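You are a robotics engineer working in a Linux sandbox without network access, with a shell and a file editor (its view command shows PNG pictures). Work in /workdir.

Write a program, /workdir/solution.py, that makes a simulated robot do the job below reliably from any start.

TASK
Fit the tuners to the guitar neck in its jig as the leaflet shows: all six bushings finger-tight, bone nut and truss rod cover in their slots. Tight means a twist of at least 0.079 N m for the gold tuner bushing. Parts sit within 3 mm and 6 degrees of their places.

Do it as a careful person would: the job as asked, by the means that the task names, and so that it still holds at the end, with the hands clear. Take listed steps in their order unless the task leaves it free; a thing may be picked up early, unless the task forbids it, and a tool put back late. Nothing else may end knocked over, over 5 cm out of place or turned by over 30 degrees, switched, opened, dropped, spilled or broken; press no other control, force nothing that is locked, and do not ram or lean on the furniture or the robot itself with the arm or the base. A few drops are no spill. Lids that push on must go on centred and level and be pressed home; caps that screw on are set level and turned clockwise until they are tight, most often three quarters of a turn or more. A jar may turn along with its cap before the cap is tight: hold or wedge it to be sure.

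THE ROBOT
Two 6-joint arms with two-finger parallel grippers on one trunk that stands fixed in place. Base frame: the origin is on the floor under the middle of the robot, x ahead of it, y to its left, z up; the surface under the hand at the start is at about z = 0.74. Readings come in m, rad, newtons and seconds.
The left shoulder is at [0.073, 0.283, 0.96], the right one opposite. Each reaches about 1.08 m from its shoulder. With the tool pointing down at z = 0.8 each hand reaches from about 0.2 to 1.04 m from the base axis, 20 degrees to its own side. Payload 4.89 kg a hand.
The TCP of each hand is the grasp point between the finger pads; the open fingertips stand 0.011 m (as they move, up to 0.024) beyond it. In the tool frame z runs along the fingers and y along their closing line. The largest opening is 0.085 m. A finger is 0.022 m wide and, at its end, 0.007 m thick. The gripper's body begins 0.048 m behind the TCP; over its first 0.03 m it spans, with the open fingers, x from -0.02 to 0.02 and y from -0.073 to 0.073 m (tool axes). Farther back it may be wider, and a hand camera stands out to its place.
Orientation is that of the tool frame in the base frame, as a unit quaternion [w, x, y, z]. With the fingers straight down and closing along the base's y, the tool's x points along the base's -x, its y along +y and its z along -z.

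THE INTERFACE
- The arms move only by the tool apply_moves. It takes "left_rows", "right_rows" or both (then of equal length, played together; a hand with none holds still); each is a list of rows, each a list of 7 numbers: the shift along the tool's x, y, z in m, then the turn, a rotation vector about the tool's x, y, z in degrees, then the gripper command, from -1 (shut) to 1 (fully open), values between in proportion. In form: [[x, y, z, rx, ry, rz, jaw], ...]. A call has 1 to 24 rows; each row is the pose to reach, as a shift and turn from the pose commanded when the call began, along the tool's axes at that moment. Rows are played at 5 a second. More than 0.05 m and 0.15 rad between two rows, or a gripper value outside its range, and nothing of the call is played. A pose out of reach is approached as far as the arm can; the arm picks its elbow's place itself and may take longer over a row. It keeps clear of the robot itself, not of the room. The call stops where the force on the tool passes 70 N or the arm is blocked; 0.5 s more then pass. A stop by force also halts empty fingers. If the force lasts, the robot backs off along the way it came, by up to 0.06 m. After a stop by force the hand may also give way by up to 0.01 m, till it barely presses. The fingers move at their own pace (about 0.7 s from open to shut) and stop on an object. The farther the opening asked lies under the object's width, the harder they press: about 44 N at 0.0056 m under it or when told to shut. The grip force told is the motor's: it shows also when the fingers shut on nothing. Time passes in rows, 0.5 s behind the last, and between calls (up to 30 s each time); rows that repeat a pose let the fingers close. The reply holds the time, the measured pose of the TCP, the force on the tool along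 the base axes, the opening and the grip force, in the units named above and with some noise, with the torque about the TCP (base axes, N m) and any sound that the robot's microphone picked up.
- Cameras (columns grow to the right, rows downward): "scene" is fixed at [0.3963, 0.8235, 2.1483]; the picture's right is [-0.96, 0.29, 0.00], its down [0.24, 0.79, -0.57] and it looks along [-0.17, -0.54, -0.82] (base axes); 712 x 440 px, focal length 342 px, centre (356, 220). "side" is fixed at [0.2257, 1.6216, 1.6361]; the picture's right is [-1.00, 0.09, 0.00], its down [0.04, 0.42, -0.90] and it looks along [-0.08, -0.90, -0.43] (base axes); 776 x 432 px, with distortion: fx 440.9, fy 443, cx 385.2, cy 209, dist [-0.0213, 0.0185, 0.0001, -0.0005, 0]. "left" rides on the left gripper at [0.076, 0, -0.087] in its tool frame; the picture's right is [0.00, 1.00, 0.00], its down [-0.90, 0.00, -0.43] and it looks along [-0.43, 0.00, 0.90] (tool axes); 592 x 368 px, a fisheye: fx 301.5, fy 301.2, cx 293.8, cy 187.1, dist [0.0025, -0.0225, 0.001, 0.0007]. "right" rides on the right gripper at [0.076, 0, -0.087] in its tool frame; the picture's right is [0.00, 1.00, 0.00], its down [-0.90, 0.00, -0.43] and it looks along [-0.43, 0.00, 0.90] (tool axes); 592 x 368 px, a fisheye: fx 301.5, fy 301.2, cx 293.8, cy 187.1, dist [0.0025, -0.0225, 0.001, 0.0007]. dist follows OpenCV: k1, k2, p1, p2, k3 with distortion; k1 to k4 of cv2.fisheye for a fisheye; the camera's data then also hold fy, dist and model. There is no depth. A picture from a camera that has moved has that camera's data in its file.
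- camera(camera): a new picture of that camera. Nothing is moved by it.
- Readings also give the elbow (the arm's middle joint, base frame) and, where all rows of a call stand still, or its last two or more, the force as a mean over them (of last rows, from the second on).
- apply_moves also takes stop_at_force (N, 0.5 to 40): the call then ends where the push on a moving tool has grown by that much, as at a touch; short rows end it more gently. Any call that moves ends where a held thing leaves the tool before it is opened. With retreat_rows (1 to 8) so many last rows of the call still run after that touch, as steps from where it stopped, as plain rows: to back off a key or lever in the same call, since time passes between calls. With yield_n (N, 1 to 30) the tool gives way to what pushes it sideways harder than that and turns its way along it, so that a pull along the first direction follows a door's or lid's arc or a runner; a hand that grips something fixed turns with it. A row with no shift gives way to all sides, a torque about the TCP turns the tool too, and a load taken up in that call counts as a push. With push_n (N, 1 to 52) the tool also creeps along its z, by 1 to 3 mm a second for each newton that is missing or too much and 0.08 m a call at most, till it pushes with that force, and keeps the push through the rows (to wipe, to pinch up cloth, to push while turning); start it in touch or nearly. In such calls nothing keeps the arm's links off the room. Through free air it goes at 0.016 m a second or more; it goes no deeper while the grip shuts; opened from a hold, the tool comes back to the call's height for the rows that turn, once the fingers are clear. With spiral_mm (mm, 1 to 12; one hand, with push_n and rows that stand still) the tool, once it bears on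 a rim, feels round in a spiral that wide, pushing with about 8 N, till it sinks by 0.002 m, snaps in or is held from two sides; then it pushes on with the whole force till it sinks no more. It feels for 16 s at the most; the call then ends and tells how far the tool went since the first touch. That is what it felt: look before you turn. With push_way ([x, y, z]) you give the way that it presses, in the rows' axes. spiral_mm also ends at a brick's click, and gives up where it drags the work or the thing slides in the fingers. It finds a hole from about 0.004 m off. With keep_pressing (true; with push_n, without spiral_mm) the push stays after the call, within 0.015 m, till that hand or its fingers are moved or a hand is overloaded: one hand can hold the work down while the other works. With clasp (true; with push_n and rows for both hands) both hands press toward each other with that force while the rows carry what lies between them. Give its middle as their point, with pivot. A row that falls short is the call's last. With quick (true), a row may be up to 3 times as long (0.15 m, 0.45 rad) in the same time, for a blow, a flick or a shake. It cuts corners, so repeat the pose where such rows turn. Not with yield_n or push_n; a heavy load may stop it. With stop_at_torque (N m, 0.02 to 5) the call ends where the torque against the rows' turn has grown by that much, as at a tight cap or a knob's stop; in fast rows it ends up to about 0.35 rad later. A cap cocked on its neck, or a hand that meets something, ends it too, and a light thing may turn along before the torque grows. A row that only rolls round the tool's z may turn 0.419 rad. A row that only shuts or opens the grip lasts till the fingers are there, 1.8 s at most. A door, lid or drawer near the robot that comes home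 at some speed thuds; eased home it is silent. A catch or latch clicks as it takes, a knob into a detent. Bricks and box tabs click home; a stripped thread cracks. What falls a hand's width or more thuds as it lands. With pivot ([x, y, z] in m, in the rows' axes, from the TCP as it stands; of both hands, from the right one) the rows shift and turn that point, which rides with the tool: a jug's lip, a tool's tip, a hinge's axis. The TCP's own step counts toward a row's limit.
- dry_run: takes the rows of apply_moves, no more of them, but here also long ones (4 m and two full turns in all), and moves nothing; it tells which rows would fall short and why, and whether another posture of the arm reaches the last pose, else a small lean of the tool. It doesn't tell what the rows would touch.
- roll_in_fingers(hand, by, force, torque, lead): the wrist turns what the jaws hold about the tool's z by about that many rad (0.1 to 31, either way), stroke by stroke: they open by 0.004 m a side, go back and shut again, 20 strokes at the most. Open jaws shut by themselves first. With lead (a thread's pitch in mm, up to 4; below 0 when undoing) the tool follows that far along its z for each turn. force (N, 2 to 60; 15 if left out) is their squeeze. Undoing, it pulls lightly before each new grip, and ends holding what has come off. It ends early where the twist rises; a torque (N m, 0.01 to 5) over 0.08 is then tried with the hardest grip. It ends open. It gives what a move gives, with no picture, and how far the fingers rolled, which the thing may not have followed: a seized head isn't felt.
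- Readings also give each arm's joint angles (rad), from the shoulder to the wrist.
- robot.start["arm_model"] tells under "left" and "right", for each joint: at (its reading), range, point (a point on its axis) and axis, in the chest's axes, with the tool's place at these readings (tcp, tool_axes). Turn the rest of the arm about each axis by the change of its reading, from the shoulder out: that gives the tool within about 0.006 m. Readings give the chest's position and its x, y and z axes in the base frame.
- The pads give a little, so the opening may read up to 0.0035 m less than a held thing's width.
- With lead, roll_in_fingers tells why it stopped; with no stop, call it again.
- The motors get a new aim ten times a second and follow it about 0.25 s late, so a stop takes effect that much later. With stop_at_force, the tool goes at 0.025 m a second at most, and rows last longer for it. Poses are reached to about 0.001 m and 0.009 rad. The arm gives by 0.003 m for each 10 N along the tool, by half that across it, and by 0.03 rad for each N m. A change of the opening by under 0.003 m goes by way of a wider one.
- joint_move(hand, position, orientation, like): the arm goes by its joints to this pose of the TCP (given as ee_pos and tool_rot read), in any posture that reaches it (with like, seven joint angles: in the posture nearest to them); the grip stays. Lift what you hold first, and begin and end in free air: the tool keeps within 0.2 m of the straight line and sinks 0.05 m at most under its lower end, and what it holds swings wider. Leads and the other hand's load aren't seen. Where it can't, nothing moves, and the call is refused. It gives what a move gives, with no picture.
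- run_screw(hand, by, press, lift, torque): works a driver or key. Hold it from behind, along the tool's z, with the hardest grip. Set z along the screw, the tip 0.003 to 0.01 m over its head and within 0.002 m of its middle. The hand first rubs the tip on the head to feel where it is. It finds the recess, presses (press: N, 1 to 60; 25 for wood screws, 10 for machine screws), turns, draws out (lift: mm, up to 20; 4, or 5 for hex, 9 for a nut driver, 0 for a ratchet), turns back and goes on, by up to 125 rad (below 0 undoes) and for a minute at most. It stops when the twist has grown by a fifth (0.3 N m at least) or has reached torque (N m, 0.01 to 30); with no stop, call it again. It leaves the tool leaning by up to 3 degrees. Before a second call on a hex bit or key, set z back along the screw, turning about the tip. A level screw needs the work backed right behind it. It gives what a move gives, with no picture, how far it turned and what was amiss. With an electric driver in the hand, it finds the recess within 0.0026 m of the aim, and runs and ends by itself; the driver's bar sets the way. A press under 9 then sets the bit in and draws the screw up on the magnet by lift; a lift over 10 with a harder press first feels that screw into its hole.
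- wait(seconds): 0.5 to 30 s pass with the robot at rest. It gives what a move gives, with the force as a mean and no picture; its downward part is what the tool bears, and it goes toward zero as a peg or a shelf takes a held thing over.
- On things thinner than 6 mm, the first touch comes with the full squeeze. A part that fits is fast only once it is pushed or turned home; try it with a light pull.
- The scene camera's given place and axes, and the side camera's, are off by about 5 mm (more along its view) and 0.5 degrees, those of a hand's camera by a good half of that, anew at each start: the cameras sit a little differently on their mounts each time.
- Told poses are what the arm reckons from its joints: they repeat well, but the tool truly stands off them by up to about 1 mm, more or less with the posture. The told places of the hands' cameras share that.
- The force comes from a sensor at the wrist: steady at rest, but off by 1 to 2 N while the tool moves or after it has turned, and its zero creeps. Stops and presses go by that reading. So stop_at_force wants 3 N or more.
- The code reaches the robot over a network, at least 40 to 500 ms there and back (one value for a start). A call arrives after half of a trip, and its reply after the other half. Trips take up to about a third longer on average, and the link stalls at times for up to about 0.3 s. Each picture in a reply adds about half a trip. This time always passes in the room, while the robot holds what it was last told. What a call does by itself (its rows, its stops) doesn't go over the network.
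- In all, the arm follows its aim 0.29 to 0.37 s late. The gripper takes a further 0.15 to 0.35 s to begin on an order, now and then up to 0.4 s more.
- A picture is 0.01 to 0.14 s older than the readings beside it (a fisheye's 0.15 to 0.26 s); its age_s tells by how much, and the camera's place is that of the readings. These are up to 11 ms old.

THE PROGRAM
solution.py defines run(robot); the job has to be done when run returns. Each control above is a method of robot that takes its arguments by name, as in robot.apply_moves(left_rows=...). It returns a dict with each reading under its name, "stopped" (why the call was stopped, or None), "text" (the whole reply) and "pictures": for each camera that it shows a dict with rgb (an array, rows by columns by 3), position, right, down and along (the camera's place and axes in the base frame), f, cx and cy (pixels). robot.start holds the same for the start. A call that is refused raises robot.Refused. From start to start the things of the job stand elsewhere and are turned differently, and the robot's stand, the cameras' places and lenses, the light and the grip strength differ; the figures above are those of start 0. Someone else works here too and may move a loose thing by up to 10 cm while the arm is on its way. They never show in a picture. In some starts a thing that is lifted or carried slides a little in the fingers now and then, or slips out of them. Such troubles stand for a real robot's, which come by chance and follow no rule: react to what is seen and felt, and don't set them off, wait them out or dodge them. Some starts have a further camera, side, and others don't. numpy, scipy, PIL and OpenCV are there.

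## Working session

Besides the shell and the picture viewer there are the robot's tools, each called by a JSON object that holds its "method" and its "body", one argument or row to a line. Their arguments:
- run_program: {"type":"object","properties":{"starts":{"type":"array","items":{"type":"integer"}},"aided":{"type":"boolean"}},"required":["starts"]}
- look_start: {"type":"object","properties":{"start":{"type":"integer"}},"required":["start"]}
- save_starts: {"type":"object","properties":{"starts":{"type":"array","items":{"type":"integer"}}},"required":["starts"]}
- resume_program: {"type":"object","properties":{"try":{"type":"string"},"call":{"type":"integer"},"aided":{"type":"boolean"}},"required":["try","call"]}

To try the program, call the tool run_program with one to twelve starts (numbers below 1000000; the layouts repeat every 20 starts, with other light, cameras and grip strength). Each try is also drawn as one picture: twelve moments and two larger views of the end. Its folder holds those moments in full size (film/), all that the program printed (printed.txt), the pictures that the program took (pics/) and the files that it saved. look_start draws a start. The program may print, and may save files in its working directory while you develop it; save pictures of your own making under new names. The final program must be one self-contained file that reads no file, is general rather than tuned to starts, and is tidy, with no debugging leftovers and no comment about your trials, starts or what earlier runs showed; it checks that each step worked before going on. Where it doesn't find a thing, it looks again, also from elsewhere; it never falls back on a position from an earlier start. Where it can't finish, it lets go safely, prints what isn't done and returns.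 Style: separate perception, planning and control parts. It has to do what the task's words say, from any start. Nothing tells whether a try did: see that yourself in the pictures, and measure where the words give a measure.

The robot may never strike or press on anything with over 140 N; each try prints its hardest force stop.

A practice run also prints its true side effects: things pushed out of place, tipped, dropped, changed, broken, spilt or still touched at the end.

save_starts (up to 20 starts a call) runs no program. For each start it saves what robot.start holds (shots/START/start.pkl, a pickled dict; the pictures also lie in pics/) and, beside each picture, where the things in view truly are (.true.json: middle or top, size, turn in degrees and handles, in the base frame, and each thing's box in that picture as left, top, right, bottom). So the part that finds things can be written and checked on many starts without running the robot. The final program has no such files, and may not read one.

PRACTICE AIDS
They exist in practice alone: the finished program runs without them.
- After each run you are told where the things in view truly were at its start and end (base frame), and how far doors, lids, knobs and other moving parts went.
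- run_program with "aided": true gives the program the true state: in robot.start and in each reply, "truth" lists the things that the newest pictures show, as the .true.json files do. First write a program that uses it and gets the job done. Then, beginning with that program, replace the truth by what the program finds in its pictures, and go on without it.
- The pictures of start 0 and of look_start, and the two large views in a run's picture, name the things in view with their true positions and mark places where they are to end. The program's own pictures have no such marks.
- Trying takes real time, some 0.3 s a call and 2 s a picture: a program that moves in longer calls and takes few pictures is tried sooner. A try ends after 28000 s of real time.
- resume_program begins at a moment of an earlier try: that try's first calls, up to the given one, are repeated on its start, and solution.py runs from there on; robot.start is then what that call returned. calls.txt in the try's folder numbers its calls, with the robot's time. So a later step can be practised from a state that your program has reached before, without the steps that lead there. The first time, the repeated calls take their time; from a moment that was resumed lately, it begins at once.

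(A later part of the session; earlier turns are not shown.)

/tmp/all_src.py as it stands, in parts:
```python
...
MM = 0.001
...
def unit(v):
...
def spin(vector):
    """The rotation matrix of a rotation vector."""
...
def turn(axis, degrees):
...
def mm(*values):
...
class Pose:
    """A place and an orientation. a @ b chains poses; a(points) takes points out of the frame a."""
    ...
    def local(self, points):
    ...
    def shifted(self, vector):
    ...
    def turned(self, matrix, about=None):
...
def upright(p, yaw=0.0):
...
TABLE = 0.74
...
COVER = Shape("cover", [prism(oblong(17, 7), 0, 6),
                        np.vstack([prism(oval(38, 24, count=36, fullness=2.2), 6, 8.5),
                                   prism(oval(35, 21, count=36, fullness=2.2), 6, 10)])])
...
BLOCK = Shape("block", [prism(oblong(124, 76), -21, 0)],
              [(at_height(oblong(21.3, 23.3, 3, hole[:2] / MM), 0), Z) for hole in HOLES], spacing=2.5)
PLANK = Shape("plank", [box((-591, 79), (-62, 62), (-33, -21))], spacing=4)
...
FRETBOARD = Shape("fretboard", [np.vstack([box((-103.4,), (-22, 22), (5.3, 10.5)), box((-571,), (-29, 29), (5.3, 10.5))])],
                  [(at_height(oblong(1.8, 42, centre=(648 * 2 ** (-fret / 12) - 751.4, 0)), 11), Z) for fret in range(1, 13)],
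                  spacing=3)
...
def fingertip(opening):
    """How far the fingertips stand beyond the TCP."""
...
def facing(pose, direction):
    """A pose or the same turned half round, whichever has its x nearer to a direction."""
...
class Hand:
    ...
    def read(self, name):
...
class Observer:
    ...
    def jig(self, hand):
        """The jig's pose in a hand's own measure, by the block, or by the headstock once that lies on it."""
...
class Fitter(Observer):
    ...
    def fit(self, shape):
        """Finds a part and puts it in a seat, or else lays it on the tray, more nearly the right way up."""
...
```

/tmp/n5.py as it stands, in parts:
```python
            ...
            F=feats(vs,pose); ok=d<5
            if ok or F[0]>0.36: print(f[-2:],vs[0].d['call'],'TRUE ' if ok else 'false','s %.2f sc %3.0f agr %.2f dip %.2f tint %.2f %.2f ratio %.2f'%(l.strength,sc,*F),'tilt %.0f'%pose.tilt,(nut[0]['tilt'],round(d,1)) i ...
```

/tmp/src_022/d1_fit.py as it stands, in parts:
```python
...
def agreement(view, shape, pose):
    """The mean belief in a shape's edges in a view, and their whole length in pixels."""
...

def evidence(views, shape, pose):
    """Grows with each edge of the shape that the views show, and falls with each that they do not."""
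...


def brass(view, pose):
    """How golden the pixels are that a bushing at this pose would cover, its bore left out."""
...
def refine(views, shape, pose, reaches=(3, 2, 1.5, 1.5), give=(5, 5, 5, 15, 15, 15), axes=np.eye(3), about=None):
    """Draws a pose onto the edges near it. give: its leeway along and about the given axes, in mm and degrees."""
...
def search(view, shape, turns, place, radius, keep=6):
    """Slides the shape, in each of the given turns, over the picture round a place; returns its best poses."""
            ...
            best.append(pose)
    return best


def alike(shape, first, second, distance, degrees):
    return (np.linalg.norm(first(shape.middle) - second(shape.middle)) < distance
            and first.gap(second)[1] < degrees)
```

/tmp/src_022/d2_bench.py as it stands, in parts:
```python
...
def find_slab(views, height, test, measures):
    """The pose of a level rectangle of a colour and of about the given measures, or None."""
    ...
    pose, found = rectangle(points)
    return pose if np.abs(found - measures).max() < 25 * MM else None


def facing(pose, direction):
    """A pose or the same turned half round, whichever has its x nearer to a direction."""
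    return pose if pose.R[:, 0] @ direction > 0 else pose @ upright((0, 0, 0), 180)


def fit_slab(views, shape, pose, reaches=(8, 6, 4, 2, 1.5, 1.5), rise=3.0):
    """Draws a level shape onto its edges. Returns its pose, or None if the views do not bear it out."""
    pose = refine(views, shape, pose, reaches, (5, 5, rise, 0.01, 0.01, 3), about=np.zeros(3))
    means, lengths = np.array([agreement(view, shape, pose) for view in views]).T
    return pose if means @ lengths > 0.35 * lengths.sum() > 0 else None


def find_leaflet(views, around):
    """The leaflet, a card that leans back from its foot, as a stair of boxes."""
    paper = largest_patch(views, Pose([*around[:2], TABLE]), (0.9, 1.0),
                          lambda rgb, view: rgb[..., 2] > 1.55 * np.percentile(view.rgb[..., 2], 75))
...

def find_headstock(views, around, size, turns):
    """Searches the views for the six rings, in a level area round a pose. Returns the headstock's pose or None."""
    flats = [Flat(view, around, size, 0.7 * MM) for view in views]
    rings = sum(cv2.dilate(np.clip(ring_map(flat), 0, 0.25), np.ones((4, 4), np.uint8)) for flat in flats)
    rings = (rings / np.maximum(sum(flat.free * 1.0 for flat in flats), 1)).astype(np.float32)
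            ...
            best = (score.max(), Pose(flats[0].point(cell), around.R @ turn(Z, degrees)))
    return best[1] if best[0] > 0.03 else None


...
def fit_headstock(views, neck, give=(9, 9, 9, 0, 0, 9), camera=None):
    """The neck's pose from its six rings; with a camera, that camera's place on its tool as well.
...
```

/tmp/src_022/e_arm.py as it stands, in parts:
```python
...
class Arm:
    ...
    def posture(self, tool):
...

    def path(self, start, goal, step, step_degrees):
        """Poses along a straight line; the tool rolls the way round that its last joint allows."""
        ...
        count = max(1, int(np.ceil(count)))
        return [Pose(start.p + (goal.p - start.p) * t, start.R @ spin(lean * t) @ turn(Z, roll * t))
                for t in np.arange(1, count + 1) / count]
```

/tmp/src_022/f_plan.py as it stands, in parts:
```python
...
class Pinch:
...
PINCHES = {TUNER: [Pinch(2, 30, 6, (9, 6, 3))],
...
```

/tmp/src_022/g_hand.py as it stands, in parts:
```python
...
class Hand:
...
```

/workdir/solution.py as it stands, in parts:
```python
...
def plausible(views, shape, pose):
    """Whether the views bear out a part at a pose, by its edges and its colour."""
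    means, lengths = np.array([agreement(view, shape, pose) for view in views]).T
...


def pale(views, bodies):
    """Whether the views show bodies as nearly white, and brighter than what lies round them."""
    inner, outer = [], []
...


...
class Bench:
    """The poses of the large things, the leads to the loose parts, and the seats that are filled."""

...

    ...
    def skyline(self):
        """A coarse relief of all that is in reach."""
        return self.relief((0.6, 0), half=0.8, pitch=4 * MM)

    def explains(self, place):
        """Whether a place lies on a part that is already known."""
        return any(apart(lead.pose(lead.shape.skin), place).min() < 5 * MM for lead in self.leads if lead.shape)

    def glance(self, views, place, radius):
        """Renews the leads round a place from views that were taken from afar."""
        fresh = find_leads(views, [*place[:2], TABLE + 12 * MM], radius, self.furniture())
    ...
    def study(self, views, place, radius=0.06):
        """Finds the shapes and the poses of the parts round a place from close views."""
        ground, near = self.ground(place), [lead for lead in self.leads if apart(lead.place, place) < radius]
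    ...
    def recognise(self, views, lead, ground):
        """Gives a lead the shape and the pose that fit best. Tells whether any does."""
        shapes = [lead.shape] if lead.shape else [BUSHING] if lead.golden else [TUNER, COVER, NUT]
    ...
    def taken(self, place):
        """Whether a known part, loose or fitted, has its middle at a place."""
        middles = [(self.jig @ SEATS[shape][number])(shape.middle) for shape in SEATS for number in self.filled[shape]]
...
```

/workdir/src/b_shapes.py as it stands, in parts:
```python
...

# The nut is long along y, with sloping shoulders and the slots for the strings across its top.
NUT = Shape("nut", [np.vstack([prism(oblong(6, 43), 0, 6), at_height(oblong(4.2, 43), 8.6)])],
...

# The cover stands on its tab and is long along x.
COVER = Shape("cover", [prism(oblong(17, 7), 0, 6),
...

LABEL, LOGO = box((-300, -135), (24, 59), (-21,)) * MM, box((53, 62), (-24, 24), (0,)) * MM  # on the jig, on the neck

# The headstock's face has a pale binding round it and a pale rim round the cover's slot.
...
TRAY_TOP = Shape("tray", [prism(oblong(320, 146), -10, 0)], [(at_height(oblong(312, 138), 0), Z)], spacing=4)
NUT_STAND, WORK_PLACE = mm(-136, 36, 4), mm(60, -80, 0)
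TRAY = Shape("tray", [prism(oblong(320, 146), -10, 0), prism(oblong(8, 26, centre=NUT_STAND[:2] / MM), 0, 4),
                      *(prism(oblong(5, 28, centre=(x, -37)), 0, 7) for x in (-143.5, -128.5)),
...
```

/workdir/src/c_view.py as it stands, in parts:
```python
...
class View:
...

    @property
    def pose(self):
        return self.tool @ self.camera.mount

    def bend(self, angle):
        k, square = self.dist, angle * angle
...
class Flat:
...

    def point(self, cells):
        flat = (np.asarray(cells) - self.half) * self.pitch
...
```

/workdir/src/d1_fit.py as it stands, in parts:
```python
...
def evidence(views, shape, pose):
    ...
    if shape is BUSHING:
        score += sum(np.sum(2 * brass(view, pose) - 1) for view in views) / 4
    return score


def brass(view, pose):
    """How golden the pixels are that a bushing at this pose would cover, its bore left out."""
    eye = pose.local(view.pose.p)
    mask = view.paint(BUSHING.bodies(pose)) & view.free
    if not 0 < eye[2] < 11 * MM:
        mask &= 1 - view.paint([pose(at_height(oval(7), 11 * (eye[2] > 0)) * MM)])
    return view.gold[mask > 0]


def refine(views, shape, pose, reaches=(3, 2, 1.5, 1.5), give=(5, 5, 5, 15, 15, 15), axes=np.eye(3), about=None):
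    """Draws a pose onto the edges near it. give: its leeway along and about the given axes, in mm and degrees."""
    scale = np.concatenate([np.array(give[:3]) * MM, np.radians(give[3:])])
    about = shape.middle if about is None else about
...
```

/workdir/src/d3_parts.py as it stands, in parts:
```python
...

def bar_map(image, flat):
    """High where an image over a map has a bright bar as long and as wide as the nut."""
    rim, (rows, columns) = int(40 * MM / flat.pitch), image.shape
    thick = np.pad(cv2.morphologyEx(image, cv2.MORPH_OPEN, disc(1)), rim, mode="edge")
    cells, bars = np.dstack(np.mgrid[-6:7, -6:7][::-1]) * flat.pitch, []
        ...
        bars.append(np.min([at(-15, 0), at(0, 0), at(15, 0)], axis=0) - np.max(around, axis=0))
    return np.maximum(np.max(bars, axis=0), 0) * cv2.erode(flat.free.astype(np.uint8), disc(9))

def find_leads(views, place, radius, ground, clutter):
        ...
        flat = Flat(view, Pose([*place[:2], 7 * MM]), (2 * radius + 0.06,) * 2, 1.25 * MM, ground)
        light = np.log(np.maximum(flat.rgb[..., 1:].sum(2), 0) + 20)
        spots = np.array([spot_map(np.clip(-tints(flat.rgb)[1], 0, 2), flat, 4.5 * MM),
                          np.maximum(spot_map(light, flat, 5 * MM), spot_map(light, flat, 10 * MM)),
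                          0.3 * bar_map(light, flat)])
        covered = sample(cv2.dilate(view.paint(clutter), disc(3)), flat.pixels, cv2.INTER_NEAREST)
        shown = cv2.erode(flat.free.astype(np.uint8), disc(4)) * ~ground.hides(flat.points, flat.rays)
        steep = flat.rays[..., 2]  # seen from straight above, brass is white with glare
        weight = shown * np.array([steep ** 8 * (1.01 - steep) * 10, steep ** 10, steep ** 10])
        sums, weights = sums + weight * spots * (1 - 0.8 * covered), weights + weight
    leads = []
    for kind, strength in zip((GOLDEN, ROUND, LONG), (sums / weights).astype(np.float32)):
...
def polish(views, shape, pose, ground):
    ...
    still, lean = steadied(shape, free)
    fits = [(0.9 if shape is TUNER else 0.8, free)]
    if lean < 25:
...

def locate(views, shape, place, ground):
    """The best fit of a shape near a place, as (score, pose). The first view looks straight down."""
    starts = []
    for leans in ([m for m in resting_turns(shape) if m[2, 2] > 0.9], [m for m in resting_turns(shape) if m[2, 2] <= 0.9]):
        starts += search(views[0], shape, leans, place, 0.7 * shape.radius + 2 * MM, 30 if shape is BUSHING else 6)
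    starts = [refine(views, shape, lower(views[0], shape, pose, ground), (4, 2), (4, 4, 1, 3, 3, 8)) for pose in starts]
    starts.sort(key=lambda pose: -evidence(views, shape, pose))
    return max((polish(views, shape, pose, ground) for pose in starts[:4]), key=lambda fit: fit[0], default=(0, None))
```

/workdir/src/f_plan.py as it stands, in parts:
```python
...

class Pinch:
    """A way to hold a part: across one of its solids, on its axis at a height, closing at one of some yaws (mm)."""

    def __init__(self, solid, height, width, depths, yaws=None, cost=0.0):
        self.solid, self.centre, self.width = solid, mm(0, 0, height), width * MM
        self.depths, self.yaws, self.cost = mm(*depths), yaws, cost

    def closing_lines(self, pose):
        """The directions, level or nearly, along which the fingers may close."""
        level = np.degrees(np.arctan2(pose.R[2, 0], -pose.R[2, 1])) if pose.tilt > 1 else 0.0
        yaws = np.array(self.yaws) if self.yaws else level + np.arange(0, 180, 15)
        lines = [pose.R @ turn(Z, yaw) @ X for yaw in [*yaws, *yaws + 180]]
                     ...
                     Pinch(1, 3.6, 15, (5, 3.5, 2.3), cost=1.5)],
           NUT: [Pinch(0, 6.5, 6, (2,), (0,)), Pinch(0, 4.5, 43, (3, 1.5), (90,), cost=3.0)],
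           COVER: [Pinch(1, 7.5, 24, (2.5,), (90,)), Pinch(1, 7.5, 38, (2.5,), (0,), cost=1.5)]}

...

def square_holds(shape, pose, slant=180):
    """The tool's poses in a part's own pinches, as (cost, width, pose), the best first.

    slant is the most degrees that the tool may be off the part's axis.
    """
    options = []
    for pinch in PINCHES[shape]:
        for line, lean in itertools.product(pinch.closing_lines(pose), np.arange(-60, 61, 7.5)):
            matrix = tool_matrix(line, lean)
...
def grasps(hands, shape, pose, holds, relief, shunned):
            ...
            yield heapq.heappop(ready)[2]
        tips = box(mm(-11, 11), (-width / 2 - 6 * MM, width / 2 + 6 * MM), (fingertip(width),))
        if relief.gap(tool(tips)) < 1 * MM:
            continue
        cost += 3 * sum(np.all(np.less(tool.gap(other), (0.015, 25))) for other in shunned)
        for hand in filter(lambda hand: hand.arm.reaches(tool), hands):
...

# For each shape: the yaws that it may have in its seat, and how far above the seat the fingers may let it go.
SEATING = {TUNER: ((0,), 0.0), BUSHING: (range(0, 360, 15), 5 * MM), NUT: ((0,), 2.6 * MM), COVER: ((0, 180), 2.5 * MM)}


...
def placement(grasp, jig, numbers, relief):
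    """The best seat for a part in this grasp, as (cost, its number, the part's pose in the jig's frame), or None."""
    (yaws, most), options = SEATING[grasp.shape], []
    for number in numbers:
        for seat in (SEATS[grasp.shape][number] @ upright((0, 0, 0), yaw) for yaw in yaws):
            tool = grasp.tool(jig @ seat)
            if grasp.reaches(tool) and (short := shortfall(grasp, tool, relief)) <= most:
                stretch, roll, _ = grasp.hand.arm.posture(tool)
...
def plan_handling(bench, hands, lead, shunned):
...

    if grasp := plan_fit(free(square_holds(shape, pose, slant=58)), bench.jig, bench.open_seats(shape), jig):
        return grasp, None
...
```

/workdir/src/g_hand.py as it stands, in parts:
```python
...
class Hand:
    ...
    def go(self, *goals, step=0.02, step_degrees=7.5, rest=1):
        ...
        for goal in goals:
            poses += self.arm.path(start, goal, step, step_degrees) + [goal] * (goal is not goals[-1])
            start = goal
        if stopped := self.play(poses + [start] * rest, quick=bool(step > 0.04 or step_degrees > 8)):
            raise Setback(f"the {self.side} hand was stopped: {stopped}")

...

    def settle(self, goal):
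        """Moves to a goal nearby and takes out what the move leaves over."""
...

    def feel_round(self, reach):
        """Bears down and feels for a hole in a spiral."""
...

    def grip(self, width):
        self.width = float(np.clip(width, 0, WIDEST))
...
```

```bash
cd /workdir && python - <<'E'
p='src/b_shapes.py'; s=open(p).read()
a=s.index("# The nut is long along y"); b=s.index("# The cover stands on its tab")
s=s[:a]+'''# The nut is long along y, with sloping shoulders. Across its top run the strings' slots, with lands between them.
NUT = Shape("nut", [np.vstack([prism(oblong(6, 43), 0, 6), at_height(oblong(4.2, 43), 8.6)])])
LANDS_AND_SLOTS = box((-1, 0, 1), np.arange(-21, 22, 3.5).clip(-20, 20), (8.6,)).reshape(3, -1, 3) * MM

'''+s[b:]
s=s.replace("NUT_STAND, WORK_PLACE = mm(-136, 36, 4), mm(60, -80, 0)\n","WORK_PLACE = mm(60, -80, 0)\n").replace("centre=NUT_STAND[:2] / MM","centre=(-136, 36)")
s=s.replace('''LABEL, LOGO = box((-300, -135), (24, 59), (-21,)) * MM, box((53, 62), (-24, 24), (0,)) * MM  # on the jig, on the neck
''','''
# Pale or golden marks: the jig's label; the neck's logo, its row of inlays, and the rings round its holes.
LABEL = box((-300, -135), (24, 59), (-21,)) * MM
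NECK_MARKS = [box((53, 62), (-24, 24), (0,)) * MM, box((-571, -180), (-3, 3), (10.5,)) * MM,
              *(at_height(oval(12), 0) * MM + hole for hole in HOLES)]
''')
open(p,'w').write(s)

p='src/d1_fit.py'; s=open(p).read()
s=s.replace('''        score += sum(np.sum(2 * brass(view, pose) - 1) for view in views) / 4
    return score
''','''        score += sum(np.sum(2 * brass(view, pose) - 1) for view in views) / 4
    if shape is NUT:
        score += sum(250 * np.clip(depth, 0, 0.3) - 25 for depth in slot_depths(views, pose))
    return score


def slot_depths(views, pose):
    """How much darker than their lands a nut's slots look, in each view that would show them."""
    for view in views:
        pixels = view.project(pose(LANDS_AND_SLOTS))
        shown = sample(view.free, pixels, cv2.INTER_NEAREST).all(0)
        whole = shown[:-1:2] & shown[2::2]
        if unit(pose.local(view.pose.p))[2] > 0.35 and whole.sum() >= 3:
            light = np.log(sample(view.rgb, pixels)[..., 1].mean(0) + 10)
            yield np.median(((light[:-1:2] + light[2::2]) / 2 - light[1::2])[whole])
''')
open(p,'w').write(s)

p='src/c_view.py'; s=open(p).read()
s=s.replace('''    def point(self, cells):''','''    @property
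    def light(self):
        return np.log(np.maximum(self.rgb[..., 1:].sum(2), 0) + 20)

    def point(self, cells):''')
open(p,'w').write(s)

p='src/d3_parts.py'; s=open(p).read()
s=s.replace('''def bar_map(image, flat):
    """High where an image over a map has a bright bar as long and as wide as the nut."""
    rim, (rows, columns) = int(40 * MM / flat.pitch), image.shape
    thick = np.pad(cv2.morphologyEx(image, cv2.MORPH_OPEN, disc(1)), rim, mode="edge")''','''def bar_map(flat):
    """High where a map has a bright bar as long and as wide as the nut."""
    rim, (rows, columns) = int(40 * MM / flat.pitch), flat.free.shape
    thick = np.pad(cv2.morphologyEx(flat.light, cv2.MORPH_OPEN, disc(1)), rim, mode="edge")''')
s=s.replace("    return np.maximum(np.max(bars, axis=0), 0) * cv2.erode(flat.free.astype(np.uint8), disc(9))","    return np.maximum(np.max(bars, axis=0), 0)")
s=s.replace('''        light = np.log(np.maximum(flat.rgb[..., 1:].sum(2), 0) + 20)
''','')
s=s.replace('''np.maximum(spot_map(light, flat, 5 * MM), spot_map(light, flat, 10 * MM)),
                          0.3 * bar_map(light, flat)])''','''np.maximum(spot_map(flat.light, flat, 5 * MM), spot_map(flat.light, flat, 10 * MM)),
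                          0.3 * bar_map(flat)])''')
s=s.replace('''        shown = cv2.erode(flat.free.astype(np.uint8), disc(4)) * ~ground.hides(flat.points, flat.rays)
''','''        shown = np.array([cv2.erode(flat.free.astype(np.uint8), disc(radius)) for radius in (4, 4, 14)])
''').replace('''        weight = shown * np.array([steep ** 8 * (1.01 - steep) * 10, steep ** 10, steep ** 10])
''','''        weight = shown * np.array([steep ** 8 * (1.01 - steep) * 10, steep ** 10, steep ** 10])
        weight *= ~ground.hides(flat.points, flat.rays)
''')
s=s.replace("fits = [(0.9 if shape is TUNER else 0.8, free)]","fits = [({TUNER: 0.9, NUT: 0.75}.get(shape, 0.8), free)]")
open(p,'w').write(s)
E
cat > src/d4_model.py <<'E'


def plausible(views, shape, pose):
    """Whether the views bear out a part at a pose, by its edges and its colour."""
    means, lengths = np.array([agreement(view, shape, pose) for view in views]).T
    if lengths.sum() < 30:
        return False
    edges = np.average(means, weights=lengths)
    if shape is BUSHING:
        return edges > 0.3 and np.concatenate([brass(view, pose) for view in views]).mean() > 0.45
    if shape is NUT and max(slot_depths(views, pose), default=0) < 0.12 and not stands_out(views, pose):
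        return False
    return edges > 0.41 and (shape is TUNER or pale(views, shape.bodies(pose)))


def stands_out(views, pose):
    """Whether a nut that has fallen over, and may be hiding its slots, shows as a bright bar."""
    flats = [Flat(view, Pose(pose(NUT.middle)), mm(80, 80), 1.25 * MM) for view in views]
    return pose.tilt > 45 and np.median([bar_map(flat)[29:36, 29:36].max() for flat in flats]) > 0.5


def pale(views, bodies):
    """Whether the views show bodies as nearly white, and brighter than what lies round them."""
    inner, outer = [], []
    for view in views:
        mask = view.paint(bodies)
        inner.append(view.rgb[(mask & view.free) > 0])
        outer.append(view.rgb[(cv2.dilate(mask, disc(7)) & view.free) > cv2.dilate(mask, disc(2))])
    inner, outer = (np.median(np.vstack(colours), axis=0) for colours in (inner, outer))
    return np.abs(tints(inner)).max() < 0.6 and inner[1] > 1.15 * outer[1]


def fit_seated(views, shape, expected):
    """Fits a part that should be at a pose. A bushing may have any yaw there; the nut's slot keeps it from rolling."""
    starts = [expected @ upright((0, 0, 0), yaw) for yaw in ((0, 20, 40) if shape is BUSHING else (0,))]
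    give = (2, 2, 2, 4, 0.3 if shape is NUT else 4, 8)
    poses = [refine(views, shape, pose, (4, 3, 2, 1.5, 1.5), give, expected.R) for pose in starts]
    return max(poses, key=lambda pose: evidence(views, shape, pose))


def in_seat(shape, pose, seat):
    if not pose:
        return False
    degrees = pose.tilt / 2 if shape is BUSHING else pose.gap(seat)[1]
    return np.linalg.norm(pose(shape.middle) - seat(shape.middle)) < 2.3 * MM and degrees < 5


# ---- What is known of the bench

class Bench:
    """The poses of the large things, the leads to the loose parts, and the seats that are filled."""

    def __init__(self):
        self.jig = self.tray = self.board = self.neck = None
        self.leaflet, self.leads, self.setbacks = [], [], []
        self.neck_fitted = False
        self.filled = {shape: set() for shape in SEATS}

    def open_seats(self, shape):
        return [number for number in range(len(SEATS[shape])) if number not in self.filled[shape]]

    def fitted(self):
        """The parts that are in their seats, as (shape, pose)."""
        return [(shape, self.jig @ SEATS[shape][number]) for shape in SEATS for number in self.filled[shape]]

    def over_jig(self, place):
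        along, across, _ = self.jig.local(place) / MM
        return -600 < along < 90 and abs(across) < 70

    def furniture(self):
        """The bodies of the things on which a loose part may lie."""
        things = [(JIG, self.jig), (BOARD, self.board), (NECK, self.neck), (TRAY, self.tray)]
        things += self.fitted() if self.jig else []
        return [body for shape, pose in things if pose for body in shape.bodies(pose)]

    def clutter(self):
        """The bodies of the things that look like loose parts from afar."""
        bodies = [body for shape, pose in self.fitted() for body in shape.bodies(pose)]
        return bodies + [self.neck(mark) for mark in NECK_MARKS if self.neck] + [self.jig(LABEL)] + self.leaflet

    def ground(self, place, half=0.15):
        return Relief(self.furniture(), place, half)

    def relief(self, place, without=None, half=0.4, pitch=MM):
        """A relief of all that the hands must keep clear of."""
        loose = [lead for lead in self.leads if lead.shape or lead.strength > 0.14 and not self.over_jig(lead.place)]
        bodies = [body for lead in loose if lead is not without for body in lead.bodies()]
        return Relief(bodies + self.furniture() + self.leaflet, place, half, pitch)

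    def skyline(self):
        """A coarse relief of all that is in reach."""
        return self.relief((0.6, 0), half=0.8, pitch=4 * MM)

    def explains(self, place):
        """Whether a place lies on a part that is already known."""
        return any(apart(lead.pose(lead.shape.skin), place).min() < 5 * MM for lead in self.leads if lead.shape)

    def expect(self, shape, place):
        """Notes that a part has been left near a place."""
        self.leads.append(Lead(place, 1.0, (shape,)))

    def glance(self, views, place, radius):
        """Renews the leads round a place from views that were taken from afar."""
        fresh = find_leads(views, place, radius, self.ground(place, radius + 0.1), self.clutter())
        self.leads = [lead for lead in self.leads if apart(lead.place, place) >= radius] + fresh

    def study(self, views, place, radius=0.06):
        """Finds the shapes and the poses of the parts round a place from close views."""
        ground, near = self.ground(place), [lead for lead in self.leads if apart(lead.place, place) < radius]
        self.leads = [lead for lead in self.leads if lead not in near]
        fresh = [lead for lead in find_leads(views, place, radius, ground, self.clutter())
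                 if lead.strength > (0.03 if apart(lead.place, place) < 0.015 else 0.1)]
        fresh.sort(key=lambda lead: (LONG, GOLDEN, ROUND).index(lead.kind))
        for lead in [lead for lead in near if lead.shape or lead.strength == 1] + fresh[:14]:
            if not self.explains(lead.place) and self.recognise(views, lead, ground):
                self.leads.append(lead)
        self.leads = [lead for lead in self.leads if lead.shape or not self.explains(lead.place)]

    def recognise(self, views, lead, ground):
        """Gives a lead the shape and the pose that fit best. Tells whether any does."""
        fits = [(*locate(views, shape, lead.place, ground), shape) for shape in lead.kind if self.open_seats(shape)]
        for _, pose, shape in sorted(fits, key=lambda fit: -fit[0]):
            if pose and plausible(views, shape, pose) and not self.taken(pose(shape.middle)):
                if shape is NUT and pose.tilt < 45:
                    way = self.jig.R[:, 0] * -1 if self.over_jig(lead.place) else self.tray.R[:, 0]
                    pose = facing(pose, way)
                return lead.identify(shape, pose)
        return None

    def taken(self, place):
        """Whether a known part, loose or fitted, has its middle at a place."""
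        middles = [pose(shape.middle) for shape, pose in self.fitted()] + [lead.place for lead in self.leads if lead.shape]
        return any(np.linalg.norm(middle - place) < 8 * MM for middle in middles)

    def promise(self, lead, shape):
        """How well a lead is worth following in the search for a part. One that lies on the jig is in the way."""
        if lead.shape:
            worth = (lead.shape is shape) * (1.5 if self.over_jig(lead.place) else 0.9)
        else:
            worth = lead.strength * (1.0 if shape in lead.kind else 0.35)
        return worth * 0.4 ** sum(apart(lead.place, place) < 0.015 for place in self.setbacks)

    def best_lead(self, shape):
        return max(self.leads, key=lambda lead: self.promise(lead, shape), default=None)
E
sed -i "s/if ok or F\[0\]>0.36: print(f\[-2:\]/pl=plausible(vs,NUT,pose)\n            if ok or pl: print(pl,f[-2:]/" /tmp/n5.py; python /tmp/n5.py
```

```text
True 21 147 TRUE  s 0.23 sc 377 agr 0.60 dip 0.44 tint 0.26 -0.29 ratio 3.81 tilt 0 (0, np.float64(1.5))
True 21 514 TRUE  s 0.06 sc 279 agr 0.66 dip nan tint 0.29 -0.32 ratio 3.43 tilt 180 (0, np.float64(0.8))
True 21 533 TRUE  s 0.33 sc 377 agr 0.70 dip 0.53 tint 0.30 -0.32 ratio 3.63 tilt 0 (0, np.float64(2.2))
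True 21 578 TRUE  s 0.13 sc 406 agr 0.59 dip 0.45 tint 0.25 -0.31 ratio 1.79 tilt 0 (0, np.float64(1.6))
True 21 578 TRUE  s 0.12 sc 406 agr 0.59 dip 0.45 tint 0.25 -0.31 ratio 1.79 tilt 0 (0, np.float64(1.6))
True 22 383 TRUE  s 0.20 sc 353 agr 0.60 dip 0.34 tint 0.30 -0.37 ratio 3.11 tilt 0 (0, np.float64(1.0))
True 24 434 TRUE  s 0.22 sc 388 agr 0.58 dip 0.51 tint 0.24 -0.31 ratio 3.64 tilt 0 (0, np.float64(0.5))
MISSED 24 473 [0.699, -0.006, 0.805]
True 24 473 TRUE  s 0.16 sc 452 agr 0.64 dip 0.45 tint 0.22 -0.33 ratio 1.95 tilt 0 (0, np.float64(0.3))
MISSED 24 591 [0.691, 0.261, 0.8]
MISSED 24 661 [0.691, 0.261, 0.8]
True 26 266 TRUE  s 0.23 sc 311 agr 0.57 dip 0.24 tint 0.28 -0.31 ratio 3.48 tilt 0 (0, np.float64(0.8))
MISSED 26 447 [0.7, -0.006, 0.805]
True 26 447 TRUE  s 0.20 sc 374 agr 0.58 dip 0.32 tint 0.26 -0.35 ratio 1.69 tilt 0 (0, np.float64(0.9))
True 29 41 TRUE  s 0.28 sc 352 agr 0.56 dip 0.41 tint 0.25 -0.30 ratio 4.23 tilt 0 (0, np.float64(0.4))
True 30 166 TRUE  s 0.26 sc 447 agr 0.63 dip 0.44 tint 0.18 -0.29 ratio 4.20 tilt 0 (0, np.float64(0.8))
True 30 473 TRUE  s 0.28 sc 442 agr 0.63 dip 0.45 tint 0.25 -0.33 ratio 3.30 tilt 0 (0, np.float64(0.8))
True 30 473 TRUE  s 0.05 sc 277 agr 0.66 dip nan tint 0.26 -0.32 ratio 3.26 tilt 180 (0, np.float64(0.7))
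True 31 541 TRUE  s 0.25 sc 395 agr 0.58 dip 0.42 tint 0.29 -0.28 ratio 3.61 tilt 0 (0, np.float64(0.9))
True 31 570 TRUE  s 0.19 sc 366 agr 0.55 dip 0.47 tint 0.27 -0.30 ratio 1.37 tilt 0 (0, np.float64(1.0))
True 31 570 TRUE  s 0.14 sc 365 agr 0.55 dip 0.47 tint 0.27 -0.30 ratio 1.37 tilt 0 (0, np.float64(1.0))
True 31 601 TRUE  s 0.28 sc 494 agr 0.73 dip 0.41 tint 0.28 -0.28 ratio 3.58 tilt 0 (0, np.float64(0.7))
True 31 623 TRUE  s 0.34 sc 327 agr 0.61 dip nan tint 0.23 -0.25 ratio 4.74 tilt 90 (90, np.float64(0.6))
True 31 671 TRUE  s 0.33 sc 288 agr 0.60 dip nan tint 0.22 -0.25 ratio 4.64 tilt 90 (90, np.float64(0.6))
True 37 273 TRUE  s 0.25 sc 360 agr 0.57 dip 0.39 tint 0.22 -0.30 ratio 4.08 tilt 0 (0, np.float64(0.4))
False 37 299 TRUE  s 0.06 sc 201 agr 0.66 dip nan tint 0.28 -0.34 ratio 3.46 tilt 180 (0, np.float64(0.5))
```

```bash
cd /workdir && python - <<'E'
p='src/d3_parts.py'; s=open(p).read()
a=s.index("def locate(")
s=s[:a]+'''def locate(views, shape, place, ground):
    """The best fit of a shape near a place, as (score, pose). The first view looks straight down."""
    turns, starts = resting_turns(shape), []
    for standing in (True, False):
        leans = [matrix for matrix in turns if (matrix[2, 2] > 0.9) == standing]
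        starts += search(views[0], shape, leans, place, 0.7 * shape.radius + 2 * MM, 30 if shape is BUSHING else 6)
    starts = [refine(views, shape, lower(views[0], shape, pose, ground), (4, 2), (4, 4, 1, 3, 3, 8)) for pose in starts]
    starts = sorted(starts, key=lambda pose: -evidence(views, shape, pose))[:4]
    if shape is NUT and starts:  # its outline is much the same on whichever side it lies
        best = starts[0]
        starts += [best.turned(turn(best.R[:, 1], roll), best(NUT.middle)) for roll in (90, 180, 270)]
    return max((polish(views, shape, pose, ground) for pose in starts), key=lambda fit: fit[0], default=(0, None))
'''
open(p,'w').write(s)

p='src/d2_bench.py'; s=open(p).read()
s=s.replace('''    return pose if np.abs(found - measures).max() < 25 * MM else None

''','''    return pose if np.abs(found - measures).max() < 25 * MM else None


def find_tray(views):
    """The red tray, with its pegs toward the robot."""
    tray = find_slab(views, TABLE + 10 * MM, lambda rgb, _: tints(rgb)[0] > 0.68, mm(312, 138))
    return tray and facing(tray, X)


def find_jig(views):
    """The jig, by its blue block and the side of that on which its plank lies."""
    block = find_slab(views, TABLE + 33.5 * MM, lambda rgb, _: np.subtract(*tints(rgb)) < -0.15, mm(124, 76))
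    if block := block and fit_slab(views, BLOCK, block, rise=0.01):
        ways = [block, facing(block, -block.R[:, 0])]
        return max(ways, key=lambda way: evidence(views, PLANK, fit_slab(views, PLANK, way, rise=0.01) or way))
    return None

''')
s=s.replace('''def find_headstock(views, around, size, turns):
    """Searches the views for the six rings, in a level area round a pose. Returns the headstock's pose or None."""
    flats = [Flat(view, around, size, 0.7 * MM) for view in views]
''','''def ring_pattern(views, around, size, turns):
    """Where the six rings show best in a level area round a pose, as (how well, the headstock's pose)."""
    flats = [Flat(view, around, size, 0.7 * MM) for view in views]
''')
s=s.replace('''    return best[1] if best[0] > 0.03 else None
''','''    return best


def find_headstock(views, around, size, turns, rises):
    """Searches for the headstock at some heights round a pose. Returns its pose or None."""
    patterns = [ring_pattern(views, around.shifted(Z * rise), size, turns) for rise in rises]
    for score, rough in sorted(patterns, key=lambda pattern: -pattern[0]):
        if score > 0.03 and (neck := fit_headstock(views, rough, (9, 9, 20, 5, 2, 9))):
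            return neck
    return None
''')
s+='''

def fit_fretboard(views, neck):
    """Turns the neck's pose about its headstock onto the edges of its fretboard. None if the views do not show it."""
    neck = refine(views, FRETBOARD, neck, (10, 8, 6, 4, 2, 1.5, 1.5), (0.5, 0.01, 0.01, 0.01, 1, 1), neck.R, np.zeros(3))
    return neck if mean_agreement(views, FRETBOARD, neck) > 0.3 else None
'''
s=s.replace('''    means, lengths = np.array([agreement(view, shape, pose) for view in views]).T
    return pose if means @ lengths > 0.35 * lengths.sum() > 0 else None
''','''    return pose if mean_agreement(views, shape, pose) > 0.35 else None
''')
open(p,'w').write(s)

p='src/d1_fit.py'; s=open(p).read()
s=s.replace('''def evidence(views, shape, pose):''','''def mean_agreement(views, shape, pose):
    means, lengths = np.array([agreement(view, shape, pose) for view in views]).T
    return means @ lengths / lengths.sum() if lengths.sum() > 30 else 0.0


def evidence(views, shape, pose):''')
open(p,'w').write(s)

p='src/d4_model.py'; s=open(p).read()
s=s.replace('''    means, lengths = np.array([agreement(view, shape, pose) for view in views]).T
    if lengths.sum() < 30:
        return False
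    edges = np.average(means, weights=lengths)
''','''    edges = mean_agreement(views, shape, pose)
''')
open(p,'w').write(s)

p='src/e_arm.py'; s=open(p).read()
s=s.replace('''    def path(self, start, goal, step, step_degrees):''','''    def drawn_in(self, tool):
        """A pose, drawn toward the shoulder if the arm's span falls short of it."""
        for _ in range(100):
            if self.posture(tool)[0] < 0.99:
                break
            tool = tool.shifted(2 * MM * unit((self.base - tool.p) * (1, 1, 0)))
        return tool

    def path(self, start, goal, step, step_degrees):''')
s=s.replace('''        return [Pose(start.p + (goal.p - start.p) * t, start.R @ spin(lean * t) @ turn(Z, roll * t))
''','''        return [self.drawn_in(Pose(start.p + (goal.p - start.p) * t, start.R @ spin(lean * t) @ turn(Z, roll * t)))
''')
open(p,'w').write(s)

p='src/f_plan.py'; s=open(p).read()
a=s.index("class Pinch:"); b=s.index("    def closing_lines")
s=s[:a]+'''class Pinch:
    """A way to hold a part: across one of its solids, on its axis at a height, closing at one of some yaws (mm).

    depths: how far the fingertips may reach beyond that place, the best first. seats: whether it serves for fitting.
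    """

    def __init__(self, solid, height, width, depths, yaws=None, cost=0.0, seats=True):
        self.solid, self.centre, self.width = solid, mm(0, 0, height), width * MM
        self.depths, self.yaws, self.cost, self.seats = mm(*depths), yaws, cost, seats

'''+s[b:]
s=s.replace('''           NUT: [Pinch(0, 6.5, 6, (2,), (0,)), Pinch(0, 4.5, 43, (3, 1.5), (90,), cost=3.0)],
''','''           NUT: [Pinch(0, 5.5, 6, (2.3,), (0,)),
                 Pinch(0, 4.3, 43, (3, 1.5, 0, -2.3), (90,), cost=3.0, seats=False)],
''')
s=s.replace('''def square_holds(shape, pose, slant=180):
    """The tool's poses in a part's own pinches, as (cost, width, pose), the best first.

    slant is the most degrees that the tool may be off the part's axis.
    """
    options = []
    for pinch in PINCHES[shape]:
''','''def square_holds(shape, pose, to_seat=False):
    """The tool's poses in a part's own pinches, as (cost, width, pose), the best first."""
    options, slant = [], 58 if to_seat else 180  # the most degrees that the tool may be off the part's axis
    for pinch in filter(lambda pinch: pinch.seats or not to_seat, PINCHES[shape]):
''')
s=s.replace("square_holds(shape, pose, slant=58)","square_holds(shape, pose, to_seat=True)")
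s=s.replace('''        tips = box(mm(-11, 11), (-width / 2 - 6 * MM, width / 2 + 6 * MM), (fingertip(width),))
        if relief.gap(tool(tips)) < 1 * MM:
            continue
''','''        tips = box(mm(*range(-11, 12, 2)), np.outer((-1, 1), width / 2 + mm(-1.5, 1, 3.5, 6)).ravel(), (fingertip(width),))
        if relief.gap(tool(tips)) < 1 * MM:
            continue
''')
s=s.replace('''# For each shape: the yaws that it may have in its seat, and how far above the seat the fingers may let it go.
SEATING = {TUNER: ((0,), 0.0), BUSHING: (range(0, 360, 15), 5 * MM), NUT: ((0,), 2.6 * MM), COVER: ((0, 180), 2.5 * MM)}
''','''class Seating:
    """How a part goes into its seat (mm).

    yaws: those that it may have there. drop: how far above it the fingers may let go. slack: how far above that
    the hand may stop with the part surely in. hops: the places to try, the nearest first, while it bears on a rim.
    """

    def __init__(self, yaws, drop, slack, hops):
        self.yaws, self.drop, self.slack = yaws, drop * MM, slack * MM
        self.hops = sorted(hops * MM, key=np.linalg.norm)[:13]


GRID = box(range(-2, 3), range(-2, 3), (0,))
SEATING = {TUNER: Seating((0,), 0, 1.8, 1.3 * GRID), BUSHING: Seating(range(0, 360, 15), 5, 4, 1.8 * GRID),
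           NUT: Seating((0,), 2.6, 1.2, box((0, 0.7, -0.7, 1.3, -1.3, 2, -2), (0,), (0,))),
           COVER: Seating((0, 180), 2.5, 2.5, 1.1 * GRID)}
''')
s=s.replace('''    (yaws, most), options = SEATING[grasp.shape], []
''','''    seating, options = SEATING[grasp.shape], []
''').replace("for yaw in yaws):\n            tool = grasp.tool(jig @ seat)","for yaw in seating.yaws):\n            tool = grasp.tool(jig @ seat)").replace("relief)) <= most:","relief)) <= seating.drop:")
open(p,'w').write(s)

p='src/g_hand.py'; s=open(p).read()
a=s.index("    def feel_round("); b=s.index("    def grip(")
s=s[:a]+s[b:]
s=s.replace('''            poses += self.arm.path(start, goal, step, step_degrees) + [goal] * (goal is not goals[-1])
            start = goal
        if stopped := self.play(poses + [start] * rest,''','''            poses += self.arm.path(start, goal, step, step_degrees)
            poses += poses[-1:] * (rest if goal is goals[-1] else 1)
            start = goal
        if stopped := self.play(poses,''')
s=s.replace('''    def settle(self, goal):''','''    def swing_to(self, goal):
        """Goes through free air by the arm's joints, where a straight line fails."""
        x, y, z, w = Rotation.from_matrix(goal.R).as_quat().tolist()
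        self.call("joint_move", hand=self.side, position=goal.p.tolist(), orientation=[w, x, y, z],
                  like=list(self.robot.start[f"{self.side}_joint angles"]))

    def settle(self, goal):''')
open(p,'w').write(s)
E
python - <<'E'
import pickle
d=pickle.load(open('/workdir/shots/0/start.pkl','rb')) if __import__('os').path.exists('/workdir/shots/0/start.pkl') else None
print([k for k in d] if d else __import__('os').listdir('/workdir/shots'))
E
sed -n 1,20p src/g_hand.py | head -5; python /tmp/n5.py | grep -v "tilt 0 (0" | head
```

```text
['stopped', 'text', 'time', 'left_ee_pos', 'left_tool_rot', 'left_wrist_force', 'left_torque', 'left_opening', 'left_finger_force', 'left_joint angles', 'left_elbow', 'right_ee_pos', 'right_tool_rot', 'right_wrist_force', 'right_torque', 'right_opening', 'right_finger_force', 'right_joint angles', 'right_elbow', 'chest position', 'chest axes', 'pictures', 'arm_model']


# ======================================================================================================================
# Control
# ======================================================================================================================
MISSED 24 473 [0.699, -0.006, 0.805]
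MISSED 24 591 [0.691, 0.261, 0.8]
MISSED 24 661 [0.691, 0.261, 0.8]
MISSED 26 447 [0.7, -0.006, 0.805]
True 30 473 TRUE  s 0.05 sc 277 agr 0.66 dip nan tint 0.26 -0.32 ratio 3.26 tilt 180 (0, np.float64(0.7))
True 31 623 TRUE  s 0.34 sc 327 agr 0.61 dip nan tint 0.23 -0.25 ratio 4.74 tilt 90 (90, np.float64(0.6))
True 31 671 TRUE  s 0.33 sc 288 agr 0.60 dip nan tint 0.22 -0.25 ratio 4.64 tilt 90 (90, np.float64(0.6))
False 37 299 TRUE  s 0.06 sc 201 agr 0.66 dip nan tint 0.28 -0.34 ratio 3.46 tilt 180 (0, np.float64(0.5))
```

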